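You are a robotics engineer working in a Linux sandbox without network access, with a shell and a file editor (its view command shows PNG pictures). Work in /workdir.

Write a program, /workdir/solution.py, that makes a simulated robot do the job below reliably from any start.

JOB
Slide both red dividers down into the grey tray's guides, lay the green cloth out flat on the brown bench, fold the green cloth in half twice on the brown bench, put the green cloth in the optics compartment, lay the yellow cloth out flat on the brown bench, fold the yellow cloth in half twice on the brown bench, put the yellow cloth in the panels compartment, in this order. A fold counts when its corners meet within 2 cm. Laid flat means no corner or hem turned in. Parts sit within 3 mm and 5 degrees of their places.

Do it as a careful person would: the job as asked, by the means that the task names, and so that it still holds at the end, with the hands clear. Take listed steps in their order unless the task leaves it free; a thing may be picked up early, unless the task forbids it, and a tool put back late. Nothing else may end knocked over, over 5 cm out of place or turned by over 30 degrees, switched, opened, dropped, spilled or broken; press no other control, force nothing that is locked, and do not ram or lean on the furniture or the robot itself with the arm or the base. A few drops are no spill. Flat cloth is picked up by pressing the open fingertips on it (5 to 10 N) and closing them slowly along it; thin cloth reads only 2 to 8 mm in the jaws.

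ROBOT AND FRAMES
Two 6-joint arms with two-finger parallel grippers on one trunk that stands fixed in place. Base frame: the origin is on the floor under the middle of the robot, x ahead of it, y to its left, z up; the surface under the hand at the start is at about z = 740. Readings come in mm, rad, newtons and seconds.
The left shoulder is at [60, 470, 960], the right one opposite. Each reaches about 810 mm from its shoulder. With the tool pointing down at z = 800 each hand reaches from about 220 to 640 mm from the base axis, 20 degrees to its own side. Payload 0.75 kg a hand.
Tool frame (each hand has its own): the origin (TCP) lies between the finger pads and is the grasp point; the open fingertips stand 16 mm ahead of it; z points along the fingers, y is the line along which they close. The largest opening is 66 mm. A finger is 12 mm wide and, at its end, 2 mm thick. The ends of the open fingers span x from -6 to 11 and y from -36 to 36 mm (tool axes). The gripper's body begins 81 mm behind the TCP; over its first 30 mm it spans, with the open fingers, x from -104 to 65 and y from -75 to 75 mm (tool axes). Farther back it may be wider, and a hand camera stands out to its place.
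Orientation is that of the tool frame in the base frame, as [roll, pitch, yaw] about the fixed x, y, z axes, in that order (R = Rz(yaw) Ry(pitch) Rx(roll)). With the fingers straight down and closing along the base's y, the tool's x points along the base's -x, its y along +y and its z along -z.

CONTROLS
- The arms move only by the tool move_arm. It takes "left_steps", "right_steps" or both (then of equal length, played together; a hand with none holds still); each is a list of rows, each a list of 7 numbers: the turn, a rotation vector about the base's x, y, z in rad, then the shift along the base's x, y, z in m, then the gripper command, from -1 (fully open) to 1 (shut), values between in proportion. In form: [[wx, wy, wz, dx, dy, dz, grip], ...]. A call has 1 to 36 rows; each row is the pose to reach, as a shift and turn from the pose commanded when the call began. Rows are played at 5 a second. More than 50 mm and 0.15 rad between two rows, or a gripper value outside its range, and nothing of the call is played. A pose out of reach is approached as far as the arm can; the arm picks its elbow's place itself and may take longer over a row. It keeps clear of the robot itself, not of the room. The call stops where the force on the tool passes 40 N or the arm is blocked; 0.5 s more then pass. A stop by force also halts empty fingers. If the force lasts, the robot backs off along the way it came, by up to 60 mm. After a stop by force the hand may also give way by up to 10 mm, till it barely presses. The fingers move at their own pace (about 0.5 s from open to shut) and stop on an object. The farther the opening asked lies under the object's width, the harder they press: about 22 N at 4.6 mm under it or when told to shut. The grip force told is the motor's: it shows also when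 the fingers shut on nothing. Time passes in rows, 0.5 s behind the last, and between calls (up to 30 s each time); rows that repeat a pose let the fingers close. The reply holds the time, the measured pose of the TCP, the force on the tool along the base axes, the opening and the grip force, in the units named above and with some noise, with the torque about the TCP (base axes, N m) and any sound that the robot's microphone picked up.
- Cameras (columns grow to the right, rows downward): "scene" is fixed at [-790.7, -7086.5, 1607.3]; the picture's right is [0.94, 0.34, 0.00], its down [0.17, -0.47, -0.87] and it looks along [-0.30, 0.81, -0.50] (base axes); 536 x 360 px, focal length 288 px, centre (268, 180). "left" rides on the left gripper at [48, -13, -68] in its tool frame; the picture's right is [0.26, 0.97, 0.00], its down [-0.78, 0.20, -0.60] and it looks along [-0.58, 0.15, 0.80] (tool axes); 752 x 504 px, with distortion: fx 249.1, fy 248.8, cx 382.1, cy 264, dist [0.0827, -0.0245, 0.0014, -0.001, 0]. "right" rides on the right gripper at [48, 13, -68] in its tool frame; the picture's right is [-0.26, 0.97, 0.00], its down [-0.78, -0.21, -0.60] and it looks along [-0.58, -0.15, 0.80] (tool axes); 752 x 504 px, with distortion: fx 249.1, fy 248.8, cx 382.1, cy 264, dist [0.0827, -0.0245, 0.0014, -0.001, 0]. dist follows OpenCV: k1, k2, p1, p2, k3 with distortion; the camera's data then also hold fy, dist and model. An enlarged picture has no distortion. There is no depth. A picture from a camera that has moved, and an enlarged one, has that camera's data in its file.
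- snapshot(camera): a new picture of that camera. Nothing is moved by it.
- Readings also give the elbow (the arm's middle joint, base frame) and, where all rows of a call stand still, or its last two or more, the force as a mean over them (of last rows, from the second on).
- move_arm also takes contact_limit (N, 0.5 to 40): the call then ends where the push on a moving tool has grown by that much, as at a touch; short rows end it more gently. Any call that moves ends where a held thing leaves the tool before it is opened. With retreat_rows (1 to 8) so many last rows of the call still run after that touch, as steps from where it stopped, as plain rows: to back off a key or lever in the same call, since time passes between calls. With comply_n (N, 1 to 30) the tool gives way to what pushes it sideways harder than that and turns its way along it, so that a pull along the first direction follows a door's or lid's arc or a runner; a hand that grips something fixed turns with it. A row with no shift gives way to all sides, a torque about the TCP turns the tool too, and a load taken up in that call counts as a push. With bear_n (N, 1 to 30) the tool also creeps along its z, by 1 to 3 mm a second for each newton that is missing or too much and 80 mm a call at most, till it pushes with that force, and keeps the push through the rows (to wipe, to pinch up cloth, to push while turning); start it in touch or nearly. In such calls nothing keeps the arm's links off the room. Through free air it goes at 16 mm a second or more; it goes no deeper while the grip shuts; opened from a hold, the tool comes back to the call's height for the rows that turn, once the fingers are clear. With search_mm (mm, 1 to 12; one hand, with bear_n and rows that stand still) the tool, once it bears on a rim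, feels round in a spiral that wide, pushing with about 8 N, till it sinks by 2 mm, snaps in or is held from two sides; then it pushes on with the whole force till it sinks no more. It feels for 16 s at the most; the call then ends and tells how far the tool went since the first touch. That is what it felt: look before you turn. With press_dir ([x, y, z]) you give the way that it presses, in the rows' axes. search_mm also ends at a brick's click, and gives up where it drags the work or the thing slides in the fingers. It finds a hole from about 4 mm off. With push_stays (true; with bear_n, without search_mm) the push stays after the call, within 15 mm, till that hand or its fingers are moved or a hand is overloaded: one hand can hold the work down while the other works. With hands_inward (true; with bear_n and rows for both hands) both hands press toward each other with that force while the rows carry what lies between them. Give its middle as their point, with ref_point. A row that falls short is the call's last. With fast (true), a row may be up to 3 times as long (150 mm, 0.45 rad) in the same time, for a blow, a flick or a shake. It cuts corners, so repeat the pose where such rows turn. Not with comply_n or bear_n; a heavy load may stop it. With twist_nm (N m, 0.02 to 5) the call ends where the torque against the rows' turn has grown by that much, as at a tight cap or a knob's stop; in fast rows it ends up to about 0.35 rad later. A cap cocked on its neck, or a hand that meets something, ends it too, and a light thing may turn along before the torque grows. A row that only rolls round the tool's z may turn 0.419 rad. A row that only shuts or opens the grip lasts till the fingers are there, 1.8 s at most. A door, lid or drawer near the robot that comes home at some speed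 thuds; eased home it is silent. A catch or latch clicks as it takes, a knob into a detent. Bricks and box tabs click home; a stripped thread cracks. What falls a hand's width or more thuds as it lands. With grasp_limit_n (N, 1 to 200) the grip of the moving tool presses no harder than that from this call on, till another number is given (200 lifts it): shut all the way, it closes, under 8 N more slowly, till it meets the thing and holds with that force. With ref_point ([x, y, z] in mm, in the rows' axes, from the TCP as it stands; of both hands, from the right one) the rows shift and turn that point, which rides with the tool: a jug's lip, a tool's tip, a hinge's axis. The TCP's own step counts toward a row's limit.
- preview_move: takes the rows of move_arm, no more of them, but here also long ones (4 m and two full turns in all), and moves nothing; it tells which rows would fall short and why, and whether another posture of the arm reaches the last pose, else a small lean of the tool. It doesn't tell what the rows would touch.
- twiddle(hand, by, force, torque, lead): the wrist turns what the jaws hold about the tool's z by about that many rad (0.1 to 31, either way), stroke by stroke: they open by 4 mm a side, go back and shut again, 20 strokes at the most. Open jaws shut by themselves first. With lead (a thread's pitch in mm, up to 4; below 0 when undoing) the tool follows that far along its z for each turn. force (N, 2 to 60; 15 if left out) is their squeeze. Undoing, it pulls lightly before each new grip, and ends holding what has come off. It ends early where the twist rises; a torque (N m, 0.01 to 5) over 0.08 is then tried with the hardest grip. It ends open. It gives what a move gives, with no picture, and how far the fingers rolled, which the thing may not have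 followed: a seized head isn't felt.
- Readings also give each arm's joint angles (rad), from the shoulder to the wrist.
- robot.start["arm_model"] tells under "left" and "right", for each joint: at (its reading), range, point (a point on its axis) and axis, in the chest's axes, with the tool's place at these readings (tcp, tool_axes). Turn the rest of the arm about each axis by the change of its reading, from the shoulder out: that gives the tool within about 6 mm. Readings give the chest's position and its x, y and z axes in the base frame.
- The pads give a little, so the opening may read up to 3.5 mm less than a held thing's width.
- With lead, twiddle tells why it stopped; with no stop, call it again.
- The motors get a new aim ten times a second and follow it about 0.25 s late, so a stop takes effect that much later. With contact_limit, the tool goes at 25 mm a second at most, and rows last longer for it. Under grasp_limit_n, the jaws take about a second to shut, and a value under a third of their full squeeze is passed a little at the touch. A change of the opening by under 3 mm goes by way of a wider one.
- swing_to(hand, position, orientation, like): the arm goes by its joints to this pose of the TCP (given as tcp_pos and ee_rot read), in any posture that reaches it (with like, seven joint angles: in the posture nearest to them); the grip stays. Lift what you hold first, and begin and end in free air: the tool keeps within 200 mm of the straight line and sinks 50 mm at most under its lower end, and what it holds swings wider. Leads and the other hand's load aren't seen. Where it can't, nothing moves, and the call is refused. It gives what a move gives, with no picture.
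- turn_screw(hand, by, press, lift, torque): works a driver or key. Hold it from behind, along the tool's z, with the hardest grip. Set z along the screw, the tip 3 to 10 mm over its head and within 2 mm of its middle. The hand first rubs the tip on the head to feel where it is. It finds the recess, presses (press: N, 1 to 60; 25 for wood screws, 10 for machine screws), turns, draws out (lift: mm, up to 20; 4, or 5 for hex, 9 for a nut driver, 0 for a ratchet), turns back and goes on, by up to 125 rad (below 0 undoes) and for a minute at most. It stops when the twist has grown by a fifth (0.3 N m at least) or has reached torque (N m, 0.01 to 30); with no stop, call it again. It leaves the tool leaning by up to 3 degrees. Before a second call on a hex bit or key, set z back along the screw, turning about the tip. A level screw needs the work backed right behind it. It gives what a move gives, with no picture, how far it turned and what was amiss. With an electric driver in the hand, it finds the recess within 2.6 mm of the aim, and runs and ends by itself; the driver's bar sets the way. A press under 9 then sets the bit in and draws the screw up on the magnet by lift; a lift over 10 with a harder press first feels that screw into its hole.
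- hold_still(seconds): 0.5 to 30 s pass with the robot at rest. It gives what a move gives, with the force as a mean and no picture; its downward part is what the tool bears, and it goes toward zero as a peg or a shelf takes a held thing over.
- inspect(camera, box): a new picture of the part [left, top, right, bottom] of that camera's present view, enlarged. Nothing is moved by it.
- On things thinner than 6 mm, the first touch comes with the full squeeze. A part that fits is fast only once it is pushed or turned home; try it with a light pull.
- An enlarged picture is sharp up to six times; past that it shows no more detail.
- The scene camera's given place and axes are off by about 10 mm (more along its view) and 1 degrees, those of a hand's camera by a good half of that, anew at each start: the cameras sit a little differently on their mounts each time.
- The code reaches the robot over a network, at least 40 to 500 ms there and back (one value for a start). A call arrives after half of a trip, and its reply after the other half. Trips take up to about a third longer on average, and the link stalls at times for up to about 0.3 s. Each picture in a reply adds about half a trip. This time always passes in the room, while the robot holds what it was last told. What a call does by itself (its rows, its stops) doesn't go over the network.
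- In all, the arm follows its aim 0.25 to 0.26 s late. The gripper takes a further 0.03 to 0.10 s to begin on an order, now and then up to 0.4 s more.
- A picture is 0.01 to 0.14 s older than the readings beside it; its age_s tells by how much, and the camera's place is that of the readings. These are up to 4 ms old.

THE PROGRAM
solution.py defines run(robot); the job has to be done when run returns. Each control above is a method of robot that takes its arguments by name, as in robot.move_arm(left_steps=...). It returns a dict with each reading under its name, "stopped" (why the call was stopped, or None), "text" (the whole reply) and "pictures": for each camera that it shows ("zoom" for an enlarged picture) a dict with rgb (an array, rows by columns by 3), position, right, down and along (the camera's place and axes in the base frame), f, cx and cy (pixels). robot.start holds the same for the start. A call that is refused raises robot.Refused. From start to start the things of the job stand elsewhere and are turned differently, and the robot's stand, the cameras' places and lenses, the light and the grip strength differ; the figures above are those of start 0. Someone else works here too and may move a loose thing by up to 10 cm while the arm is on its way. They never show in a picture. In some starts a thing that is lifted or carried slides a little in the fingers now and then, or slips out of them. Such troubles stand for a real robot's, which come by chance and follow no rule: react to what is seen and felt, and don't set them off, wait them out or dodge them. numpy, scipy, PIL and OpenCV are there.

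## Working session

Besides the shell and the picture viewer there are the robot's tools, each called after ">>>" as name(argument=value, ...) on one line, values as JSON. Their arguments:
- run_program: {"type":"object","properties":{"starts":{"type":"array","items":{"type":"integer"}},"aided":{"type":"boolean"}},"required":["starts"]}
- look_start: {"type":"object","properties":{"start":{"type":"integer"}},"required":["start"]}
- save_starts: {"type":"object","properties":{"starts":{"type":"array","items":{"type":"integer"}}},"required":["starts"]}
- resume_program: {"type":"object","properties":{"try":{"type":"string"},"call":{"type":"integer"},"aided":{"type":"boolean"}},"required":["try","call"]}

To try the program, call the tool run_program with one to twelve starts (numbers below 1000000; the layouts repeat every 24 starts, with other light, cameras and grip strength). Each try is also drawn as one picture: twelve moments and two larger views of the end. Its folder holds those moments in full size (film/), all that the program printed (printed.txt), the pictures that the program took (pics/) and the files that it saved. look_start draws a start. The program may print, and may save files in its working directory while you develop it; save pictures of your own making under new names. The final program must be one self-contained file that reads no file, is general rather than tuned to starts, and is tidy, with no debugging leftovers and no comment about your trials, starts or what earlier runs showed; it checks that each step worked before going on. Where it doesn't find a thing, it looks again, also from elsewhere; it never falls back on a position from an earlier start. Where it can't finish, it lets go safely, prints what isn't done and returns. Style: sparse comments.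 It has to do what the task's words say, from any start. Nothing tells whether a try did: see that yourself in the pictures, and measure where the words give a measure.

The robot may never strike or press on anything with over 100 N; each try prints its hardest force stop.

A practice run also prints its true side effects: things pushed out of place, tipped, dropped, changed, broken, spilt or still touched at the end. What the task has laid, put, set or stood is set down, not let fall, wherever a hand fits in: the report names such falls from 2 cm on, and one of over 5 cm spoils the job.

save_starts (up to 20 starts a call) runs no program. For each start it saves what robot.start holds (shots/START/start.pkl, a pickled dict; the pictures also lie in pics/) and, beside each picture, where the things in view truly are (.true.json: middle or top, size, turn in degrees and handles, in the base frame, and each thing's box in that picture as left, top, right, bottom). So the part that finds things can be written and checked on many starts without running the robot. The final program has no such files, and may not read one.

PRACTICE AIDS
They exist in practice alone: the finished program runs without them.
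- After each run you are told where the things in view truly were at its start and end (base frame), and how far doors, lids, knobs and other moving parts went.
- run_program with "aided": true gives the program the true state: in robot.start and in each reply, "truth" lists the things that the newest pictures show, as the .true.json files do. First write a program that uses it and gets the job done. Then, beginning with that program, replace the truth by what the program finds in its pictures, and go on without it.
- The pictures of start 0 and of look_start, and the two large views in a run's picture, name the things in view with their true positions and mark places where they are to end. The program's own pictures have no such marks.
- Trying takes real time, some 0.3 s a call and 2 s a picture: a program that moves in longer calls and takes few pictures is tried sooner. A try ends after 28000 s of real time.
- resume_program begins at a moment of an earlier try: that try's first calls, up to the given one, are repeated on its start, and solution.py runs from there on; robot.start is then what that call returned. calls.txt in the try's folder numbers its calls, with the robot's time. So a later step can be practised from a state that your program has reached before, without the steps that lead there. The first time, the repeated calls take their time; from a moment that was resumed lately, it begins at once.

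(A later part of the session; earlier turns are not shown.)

```bash
cd /workdir; cat src/p5* src/p6*; ls src
```

```text
GRIP_INSET = 48.0
GRIP_DEPTH = 22.0


def red_edges(view, others=()):
    """The outline of what is red, but for that of these other dividers."""
    image, masks = view.colours()[0], view.masks()
    points, normals = edge_points(masks["red"], image[..., 0] - 1.25 * image[..., 1], 2)
    outside = points + 4 * normals
    keep = ~sample(view.fingers(3) | masks["green"] | masks["yellow"], outside)
    edges = view.edges(points[keep], normals[keep])
    for box in others:
        edges = edges.without(box.corners()[box.outline(view.p)], view.p, view.R, 3.5 / norm(box.centre - view.p))
    return edges


def fit_held(box, pose, sights):
    """A divider in the fingers: where it was, unless a slid or turned one explains clearly more."""
    fits = [(1.12, fit_box(box, sights, [1.5, 0.5, 1.2, 0.02, 0.015, 0.008], (0.02, 0.01, 0.005))[0])]
    for angle in (0, 0.12, -0.12, 0.3, -0.3):
        turn = pose[1][:, 1] * angle
        guess = box.moved((rot(turn) - np.eye(3)) @ (box.centre - pose[0] + 10 * pose[1][:, 2]), turn)
        fits.append((1, fit_box(guess, sights, [8, 0.3, 6, 0.01, 0.12, 0.005], (0.12, 0.06, 0.03, 0.015, 0.008, 0.004))[0]))

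    def support(fit):
        which = [edges.match(fit.corners()[fit.outline(p)], p, R, 0.006)[1] for edges, p, R in sights]
        return np.sqrt(np.bincount(np.concatenate(which), minlength=1)).sum()

    trace("fit_held", [round(support(fit), 1) for _, fit in fits])  #dbg
    return max(fits, key=lambda fit: fit[0] * support(fit[1]))[1]


def red_share(box, views):
    """The share of the box that shows red, of what no finger hides."""
    inner = np.array([[x, y, z] for x in np.linspace(-0.93, 0.93, 15) for y in (-0.4, 0.4) for z in (-0.7, 0, 0.7)])
    red = seen = 0
    for view in views:
        pixels = view.project(box.centre + (inner * box.half) @ box.R.T)
        masks = view.masks()
        clear = view.shows(pixels) & ~sample(view.fingers(3) | masks["green"] | masks["yellow"], pixels)
        red, seen = red + sample(masks["red"], pixels)[clear].sum(), seen + clear.sum()
    return red / max(seen, 20)


def stands(box):
    return abs(box.R[2, 2]) > 0.94


def find_dividers(views, bench):
    """The dividers that the views show, standing or lying, as boxes."""
    plan = Plan(bench.centre, np.ptp(bench.corners(), axis=0)[:2] / 2, 3)
    heights = (8, 22, 38, 55)
    red, seen = np.zeros((2, len(heights)) + plan.xy.shape[:2])
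    for view in views:
        masks = view.masks()
        clear = ~(view.fingers(3) | masks["green"] | masks["yellow"])
        for i, height in enumerate(heights):
            laid = plan.lookup(view, height)
            red[i] += laid(masks["red"])
            seen[i] += laid(clear)
    filled = (red >= 0.7 * seen) & (red >= 1)
    sights = [(red_edges(view), view.p, view.R) for view in views]
    standing, flat = np.eye(3), rot(vec(np.pi / 2, 0, 0))
    found = []
    for cases, least in (([(filled[:3].all(0), standing, 22)], 0.88),
                         ([(filled[0], flat, 7), (filled[1], flat, 24), (filled[2], flat, 40),
                           (filled[1:3].all(0), standing, 30), (filled[2:].all(0), standing, 52)], 0.7)):
        boxes = [fit_box(guess, sights, [15, 6, 6, 0.3, 0.1, 0.1], (0.06, 0.03, 0.015, 0.008, 0.005))[0]
                 for footprint, *pose in cases for guess in divider_guesses(plan, footprint, *pose)]
        boxes = [box for box in boxes if red_share(box, views) > 0.8]
        while boxes and len(found) < 2:
            support, share, box = max(((*explained(box, sights), box) for box in boxes), key=lambda fit: fit[0] * fit[1] ** 2)
            trace("candidate", box.centre, box.R[2], support, share)  #dbg
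            boxes.remove(box)
            if support > 40 and share > least and all(norm(other.centre - box.centre) > 25 for other in found):
                found.append(box)
                sights = [(edges.without(box.corners()[box.outline(p)], p, R, 0.012), p, R) for edges, p, R in sights]
        if len(found) == 2:
            break
    trace("dividers", [(b.centre, round(np.degrees(heading(b.R[:, 0])), 1), round(b.R[2, 2], 2)) for b in found])  #dbg
    return found


def divider_guesses(plan, footprint, posture, height):
    for blob in blobs(footprint, 60)[:3]:
        xy = plan.xy[blob]
        for _ in range(2):
            if len(xy) >= 60:
                centre, yaw, reach = longest_strip(xy, 2 * np.abs(posture[1]) @ DIVIDER_HALF)
                for along in (reach[0] + DIVIDER_HALF[0], reach[1] - DIVIDER_HALF[0]):
                    guess = Box(raised(centre + direction(yaw) * along, height), rot_z(yaw) @ posture, DIVIDER_HALF)
                    yield guess
                xy = xy[guess.clearance(xy) > 8]


def explained(box, sights):
    """How many edge points lie right on a box's outline, and their share of those round it."""
    counts = [sum(len(edges.match(box.corners()[box.outline(p)], p, R, tolerance)[0]) for edges, p, R in sights)
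              for tolerance in (0.005, 0.04)]
    return counts[0], counts[0] / max(counts[1], 1)


def longest_strip(xy, width):
    """The middle, heading and ends of the strip of this width that holds most of the points."""
    best = (0,)
    for yaw in np.arange(0, np.pi, 0.03):
        side = np.sort(xy @ across(direction(yaw)))
        counts = np.searchsorted(side, side + width) - np.arange(len(side))
        if counts.max() > best[0]:
            best = counts.max(), yaw, side[counts.argmax()] + width / 2
    _, yaw, side = best
    inside = xy[np.abs(xy @ across(direction(yaw)) - side) <= width / 2 + 0.1]
    along = (inside - inside.mean(0)) @ direction(yaw)
    return inside.mean(0), yaw, (along.min(), along.max())


def cloth_near(views, points, radius=14):
    """Whether most views that show the surroundings of one of these points show cloth there."""
    ring = points[:, None, :2] + radius * direction(np.arange(8) * np.pi / 4)
    cloth = seen = 0
    for view in views:
        pixels, masks = view.project(raised(ring, 6)), view.masks()
        shown = [sample(mask, pixels) & view.shows(pixels) for mask in (masks["green"] | masks["yellow"], masks["wood"])]
        cloth, seen = cloth + shown[0], seen + (shown[0] | shown[1])
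    return bool((cloth > 0.75 * seen).any())
CARRY_HEIGHT = 57.0
GUIDE_HEIGHT = 29.0
ROUNDS = 8
# Steps into the guides: shift along, and place and depth of the leading lower edge; roll.
ENTRY = [(0, -4, 5, 0.27), (3.5, -4, 5.5, 0.27), (-3.5, -3.5, 6, 0.27), (0, -2, 6.5, 0.27), (0, 3.5, 9, 0.27),
         (0, 2, 13, 0.1), (0, 0, 16, 0)]


def in_hand(box, pose):
    return Box((box.centre - pose[0]) @ pose[1], pose[1].T @ box.R, box.half)


def in_world(held, pose):
    return Box(pose[0] + pose[1] @ held.centre, pose[1] @ held.R, held.half)


def hand_for(held, box):
    """The hand's pose that puts the held thing where this box is."""
    R = box.R @ held.R.T
    return box.centre - R @ held.centre, R


def upright(xy, yaw, foot=0.0):
    return Box(raised(xy, foot + DIVIDER_HALF[2]), rot_z(yaw), DIVIDER_HALF)


def ends(box):
    return box.centre + np.outer([1, -1], box.R[:, 0]) * DIVIDER_HALF[0]


def gap_to(box, other):
    return min(norm(ends(box) - ends(other)).max(), norm(ends(box) - ends(other)[::-1]).max())


def in_guides(box, slot, height=2.5):
    """Whether a divider stands in this slot with neither end more than this above its seat."""
    along, aside, above = np.abs(slot.local(ends(box))).max(0)
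    return stands(box) and along < DIVIDER_HALF[0] + 7 and aside < 8 and above < height


class DividerWork:
    def __init__(self, cell, views):
        self.cell, self.held = cell, None
        self.take_stock(views)

    def slot(self, side):
        tray = self.cell.scene.tray
        return upright(tray.centre + side * SLOT_OFFSET * tray.R[:, 0], heading(tray.R[:, 1]), TRAY_FLOOR - BENCH_Z)

    def take_stock(self, views):
        self.views = views
        found = find_dividers(views, self.cell.scene.bench)
        self.loose = [box for box in found if self.cell.scene.tray.clearance(box.centre) > 0]
        self.empty = [1, -1]
        if len(self.loose) < 2:
            self.check_tray()

    def check_tray(self):
        """Looks into the tray from two sides and presses down what stands high in its guides."""
        cell, arm = self.cell, self.cell.right
        for attempt in range(4):
            views = cell.look_into_tray()
            sights = [(red_edges(view), view.p, view.R) for view in views]
            fitted = {side: fit_box(self.slot(side), sights, [1.5, 1.5, 10, 0.02, 0.08, 0.01],
                                    (0.06, 0.03, 0.015, 0.008, 0.004)) for side in (1, -1)}
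            fitted = {side: box for side, (box, support) in fitted.items() if support.sum() > 40
                      and red_share(box, views) > 0.65 and in_guides(box, self.slot(side), GUIDE_HEIGHT - 3)}
            trace("in tray", {side: self.slot(side).local(ends(box)) for side, box in fitted.items()}, [(t["centre"], t["tilt"]) for t in truth("divider")])  #dbg
            [trace_box(view, *fitted.values()) for view in views]  #dbg
            high = [box for side, box in fitted.items() if not in_guides(box, self.slot(side))]
            if not high or attempt == 3:
                break
            for box in high:
                self.press_down(arm, box)
        self.empty = [side for side in (1, -1) if side not in fitted or not in_guides(fitted[side], self.slot(side))]
        self.loose = [box for box in self.loose if cell.scene.tray.clearance(box.centre) > 0] + high
        if len(self.loose) < len(self.empty):
            self.loose += [box for box in find_dividers(views, cell.scene.bench) if cell.scene.tray.clearance(box.centre) <= 0
                           and all(norm(box.centre - other.centre) > 15 for other in fitted.values())]

    def press_down(self, arm, box):
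        cell = self.cell
        spot = box.centre + (max(ends(box), key=lambda end: end[2]) - box.centre) * 0.7 + UP * DIVIDER_HALF[2]
        R = tool_rotation(arm.bearing(spot) + wrap(heading(box.R[:, 1]) - arm.bearing(spot), np.pi))
        cell.go({arm: (spot + 12 * UP, R, 0)}, rest=1)
        cell.settle({arm: (spot + 8 * UP, R)})
        cell.move({arm: [(raised(spot, TRAY_FLOOR - BENCH_Z + 2 * DIVIDER_HALF[2] - 12), R)]}, step=4, rest=1)
        cell.move({arm: [(spot + 30 * UP, R)]}, step=15)

    def run(self):
        for _ in range(ROUNDS):
            try:
                if self.empty:
                    self.advance()
                    if not self.empty:
                        self.check_tray()
                if not self.empty:
                    return
            except Failure as failure:
                trace("FAIL", failure)  #dbg
                self.recover()
        raise Failure("the dividers aren't both in their guides")

    def recover(self):
        for arm in self.cell.arms:
            if self.held and arm.opening == 0 and arm.width > 7:
                box = in_world(self.held, arm.pose)
                if self.cell.scene.tray.clearance(box.centre) > 0 or box.corners()[:, 2].min() > TRAY_FLOOR + GUIDE_HEIGHT + 5:
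                    self.cell.move({arm: [(raised(arm.tip, CARRY_HEIGHT + 25), arm.pose[1])]}, step=12)
                    with suppress(Failure):
                        self.set_aside(arm)
        self.held = None
        self.cell.let_go()
        self.take_stock(self.cell.look_round())

    def advance(self):
        """Puts one divider in, or brings it to where the right hand can take it."""
        cell = self.cell
        for arm in (cell.right, cell.left):
            grips = [(grip[0], box) for box in self.loose if stands(box) for grip in [self.grip(arm, box)] if grip]
            if grips:
                break
        else:
            raise Failure("no divider can be taken")
        self.pick(arm, min(grips, key=lambda option: option[0])[1])
        if arm is cell.right:
            self.insert(arm, self.empty[0])
        else:
            self.set_aside(arm)

    def grip(self, arm, box):
        """Cost, tip and orientation of the plainest way to take a standing divider, or None."""
        axis, options = unit(box.R[:2, 0]), []
        others = [other for other in self.loose if other is not box]
        if self.cell.scene.tray.clearance(box.centre) > -20:
            others.append(self.cell.scene.tray)
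        for way in (axis, -axis):
            for inset in (GRIP_INSET, 32, 68, 88, 18):
                tip = box.centre - np.r_[way, 0] * (DIVIDER_HALF[0] - inset) + UP * (DIVIDER_HALF[2] - GRIP_DEPTH)
                fingers = tip[:2] + np.outer([-18, 18], across(way))
                room = min([other.clearance(fingers).min() for other in others] + [30])
                cost = abs(inset - GRIP_INSET) / 80 + max(0, 20 - room) / 8 + 2 * cloth_near(self.views, fingers)
                options += [(cost + abs(along) + 3 * abs(aside), tip, heading(way), along * way + aside * across(way))
                            for along in np.arange(-3, 4) * 0.15 for aside in np.arange(-3, 4) * 0.1
                            if abs(aside) < 0.25 or arm is self.cell.left]
        for cost, tip, yaw, lean in sorted(options, key=lambda option: option[0]):
            R = tool_rotation(yaw, lean)
            if arm.ease(tip + 70 * UP, R) > 0 and min(arm.ease(tip + h * UP, R, exact=True) for h in (0, 70)) > 0.2:
                return cost, tip, R
        return None

    def others(self):
        return self.loose + [self.slot(side) for side in (1, -1) if side not in self.empty]

    def refit(self, box, view, spread):
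        found, support = fit_box(box, [(red_edges(view, self.others()), view.p, view.R)], spread,
                                 (0.12, 0.06, 0.03, 0.015, 0.008, 0.004))
        share = red_share(found, [view])
        trace("refit", box.local(found.centre), np.degrees(rotvec(box.R.T @ found.R)), support, share)  #dbg
        trace_box(view, box, found)  #dbg
        if support.sum() < 30 or share < 0.45:
            raise Failure("the divider isn't where it should be")
        return found

    def pick(self, arm, box):
        cell = self.cell
        self.loose.remove(box)
        for _ in range(3):
            grip = self.grip(arm, box)
            if grip is None:
                raise Failure("the divider is out of reach")
            _, tip, R = grip
            cell.park(cell.other(arm))
            cell.go({arm: (tip + 50 * UP, R, 44)}, rest=1)
            before, box = box, self.refit(box, cell.snap(arm), [10, 10, 1.5, 0.01, 0.02, 0.1])
            if gap_to(before, box) < 8:
                break
        tip = box.centre + box.R[:, 0] * box.local(tip)[0] + UP * (DIVIDER_HALF[2] - GRIP_DEPTH)
        if not cell.move({arm: [(tip + 30 * UP, R, 34), (tip, R)]}, step=12, rest=1):
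            raise Failure("the fingers met something over the divider")
        cell.set_opening({arm: 0}, rows=3)
        trace("grasp", arm.name, arm.width, arm.tip - tip, yaw_and_lean(R)[1], box.local(tip))  #dbg
        if not 7 < arm.width < 16:
            raise Failure("the fingers missed the divider")
        held = in_hand(box, arm.pose)
        side, along = vec(0, np.sign(held.R[1, 1]), 0), unit(held.R[:, 0] * [1, 0, 1])
        self.held = Box(held.centre * [1, 0, 1], np.stack([along, side, np.cross(along, side)], 1), DIVIDER_HALF)
        lift = max(CARRY_HEIGHT + BENCH_Z - box.corners()[:, 2].min(), 20)
        cell.move({arm: [(tip + lift * UP, R)]}, step=14, rest=1)
        if self.check_hold(arm).corners()[:, 2].min() < BENCH_Z + 20:
            raise Failure("the divider didn't come up")

    def carry(self, arm, boxes, **options):
        return self.cell.move({arm: [hand_for(self.held, box) for box in boxes]}, rest=1, **options)

    def check_hold(self, arm, view=None):
        """Measures how the divider sits in the fingers, and gives its place."""
        if arm.width < 7:
            raise Failure("the divider slipped out")
        view = view or self.cell.snap(arm)
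        seen = fit_held(in_world(self.held, arm.pose), arm.pose, [(red_edges(view, self.others()), view.p, view.R)])
        trace_box(view, in_world(self.held, arm.pose), seen)  #dbg
        if red_share(seen, [view]) < 0.45:
            raise Failure("the divider has turned in the fingers")
        self.held = in_hand(seen, arm.pose)
        trace("held", self.held.centre, "world", seen.centre, np.degrees(rotvec(seen.R)), [(t["centre"], t["yaw"], t["tilt"]) for t in truth("divider")])  #dbg
        return seen

    def half_turn(self, arm, place):
        """No turn or a half turn of the place, whichever the hand takes better."""
        def merit(turn):
            tip, R = hand_for(self.held, place.moved(UP * CARRY_HEIGHT, turn))
            return 6 * min(arm.ease(tip, R), 0.6) - abs(arm.joints(tip - R @ TIP, R)[0][5] - arm.q[5]) / 2

        return max((0 * UP, np.pi * UP), key=merit)

    def insert(self, arm, side):
        cell = self.cell
        turn = self.half_turn(arm, self.slot(side))
        shifts = [0, 3, -3, 0, 5.5, -5.5]
        for _ in range(8):
            self.carry(arm, [self.slot(side).moved(UP * (CARRY_HEIGHT - 4), turn)], step=28)
            view = cell.snap(arm)
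            self.check_hold(arm, view)
            if cell.scene.track_tray([view]) < 10 and shifts \
                    and self.enter(arm, self.slot(side).moved(shifts.pop(0) * self.slot(side).R[:, 0], turn)):
                break
        else:
            raise Failure("the divider doesn't go into its guides")
        here = in_world(self.held, arm.pose)
        self.carry(arm, [upright(here.centre, heading(here.R[:, 0]), TRAY_FLOOR - BENCH_Z - 2)], step=5)
        self.release(arm)
        self.empty.remove(side)

    def enter(self, arm, slot):
        """Dips one lower edge into the guides, slides it up to their ribs and rights the divider."""
        inward = np.sign((arm.shoulder - slot.centre) @ slot.R[:, 1])
        edge = DIVIDER_HALF * [0, inward, -1]

        def place(along, aside, depth, roll):
            R = slot.R @ rot(vec(-inward * roll, 0, 0))
            return Box(slot.centre + slot.R @ (edge + [along, inward * aside, GUIDE_HEIGHT - depth]) - R @ edge, R, slot.half)

        over = place(0, ENTRY[0][1], -6, ENTRY[0][3])
        self.carry(arm, [over.moved(8 * UP), over], step=10, turn=0.08)
        self.cell.settle({arm: hand_for(self.held, over)}, within=1.3, tries=2)
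        trace("over", over.local(in_world(self.held, arm.pose).centre))  #dbg
        free = self.carry(arm, [place(*step) for step in ENTRY], step=3.5, turn=0.05)
        trace("entered", slot.local(ends(in_world(self.held, arm.pose))), arm.force)  #dbg
        if free and arm.width > 7 and in_guides(in_world(self.held, arm.pose), slot, GUIDE_HEIGHT - 8):
            return True
        self.cell.move({arm: [(arm.tip + 28 * UP, arm.pose[1])]}, step=10)
        return False

    def release(self, arm):
        self.cell.set_opening({arm: 28}, rows=2)
        self.cell.move({arm: [(arm.tip + 35 * UP, arm.pose[1]), (arm.tip + 75 * UP, arm.pose[1], 50)]}, step=18, rest=1)
        self.held = None

    def set_aside(self, arm):
        """Stands the held divider on a free place that both hands reach."""
        cell, options = self.cell, []
        for x in range(300, 561, 20):
            for y in range(-120, 121, 20):
                for yaw in np.arange(-3, 3) * np.pi / 3 + np.pi / 2:
                    points = vec(x, y) + np.outer(np.linspace(-90, 90, 7), direction(yaw))
                    room = min([other.clearance(points).min() for other in self.loose + [cell.scene.tray]]
                               + [-cell.scene.bench.clearance(points).max(), 45])
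                    far = norm(points[2:5] - cell.right.shoulder[:2]).min()
                    options.append((max(far, 560) - 6 * room + 20 * abs(np.cos(yaw)), yaw, points))
        for _, yaw, points in sorted(options, key=lambda option: option[0]):
            place = upright(points[3], yaw)
            if min(arm.ease(*hand_for(self.held, place.moved(UP * h))) for h in (0, CARRY_HEIGHT)) > 0.3 \
                    and not cloth_near(self.views, points):
                break
        else:
            raise Failure("there is no place for the divider")
        self.carry(arm, [place.moved(UP * CARRY_HEIGHT)], step=28)
        self.check_hold(arm)
        self.carry(arm, [place.moved(UP * 10)], step=15)
        self.carry(arm, [place.moved(-UP * 2)], step=4)
        self.release(arm)
        self.loose.append(self.refit(place, cell.snap(arm), [3, 3, 4, 0.03, 0.05, 0.03]))
p0_base.py
p1_arm.py
p2_view.py
p3_survey.py
p4_cell.py
p5_dividers.py
p6_insert.py
p7_sheet.py
p8_hands.py
p9_cloth.py
```

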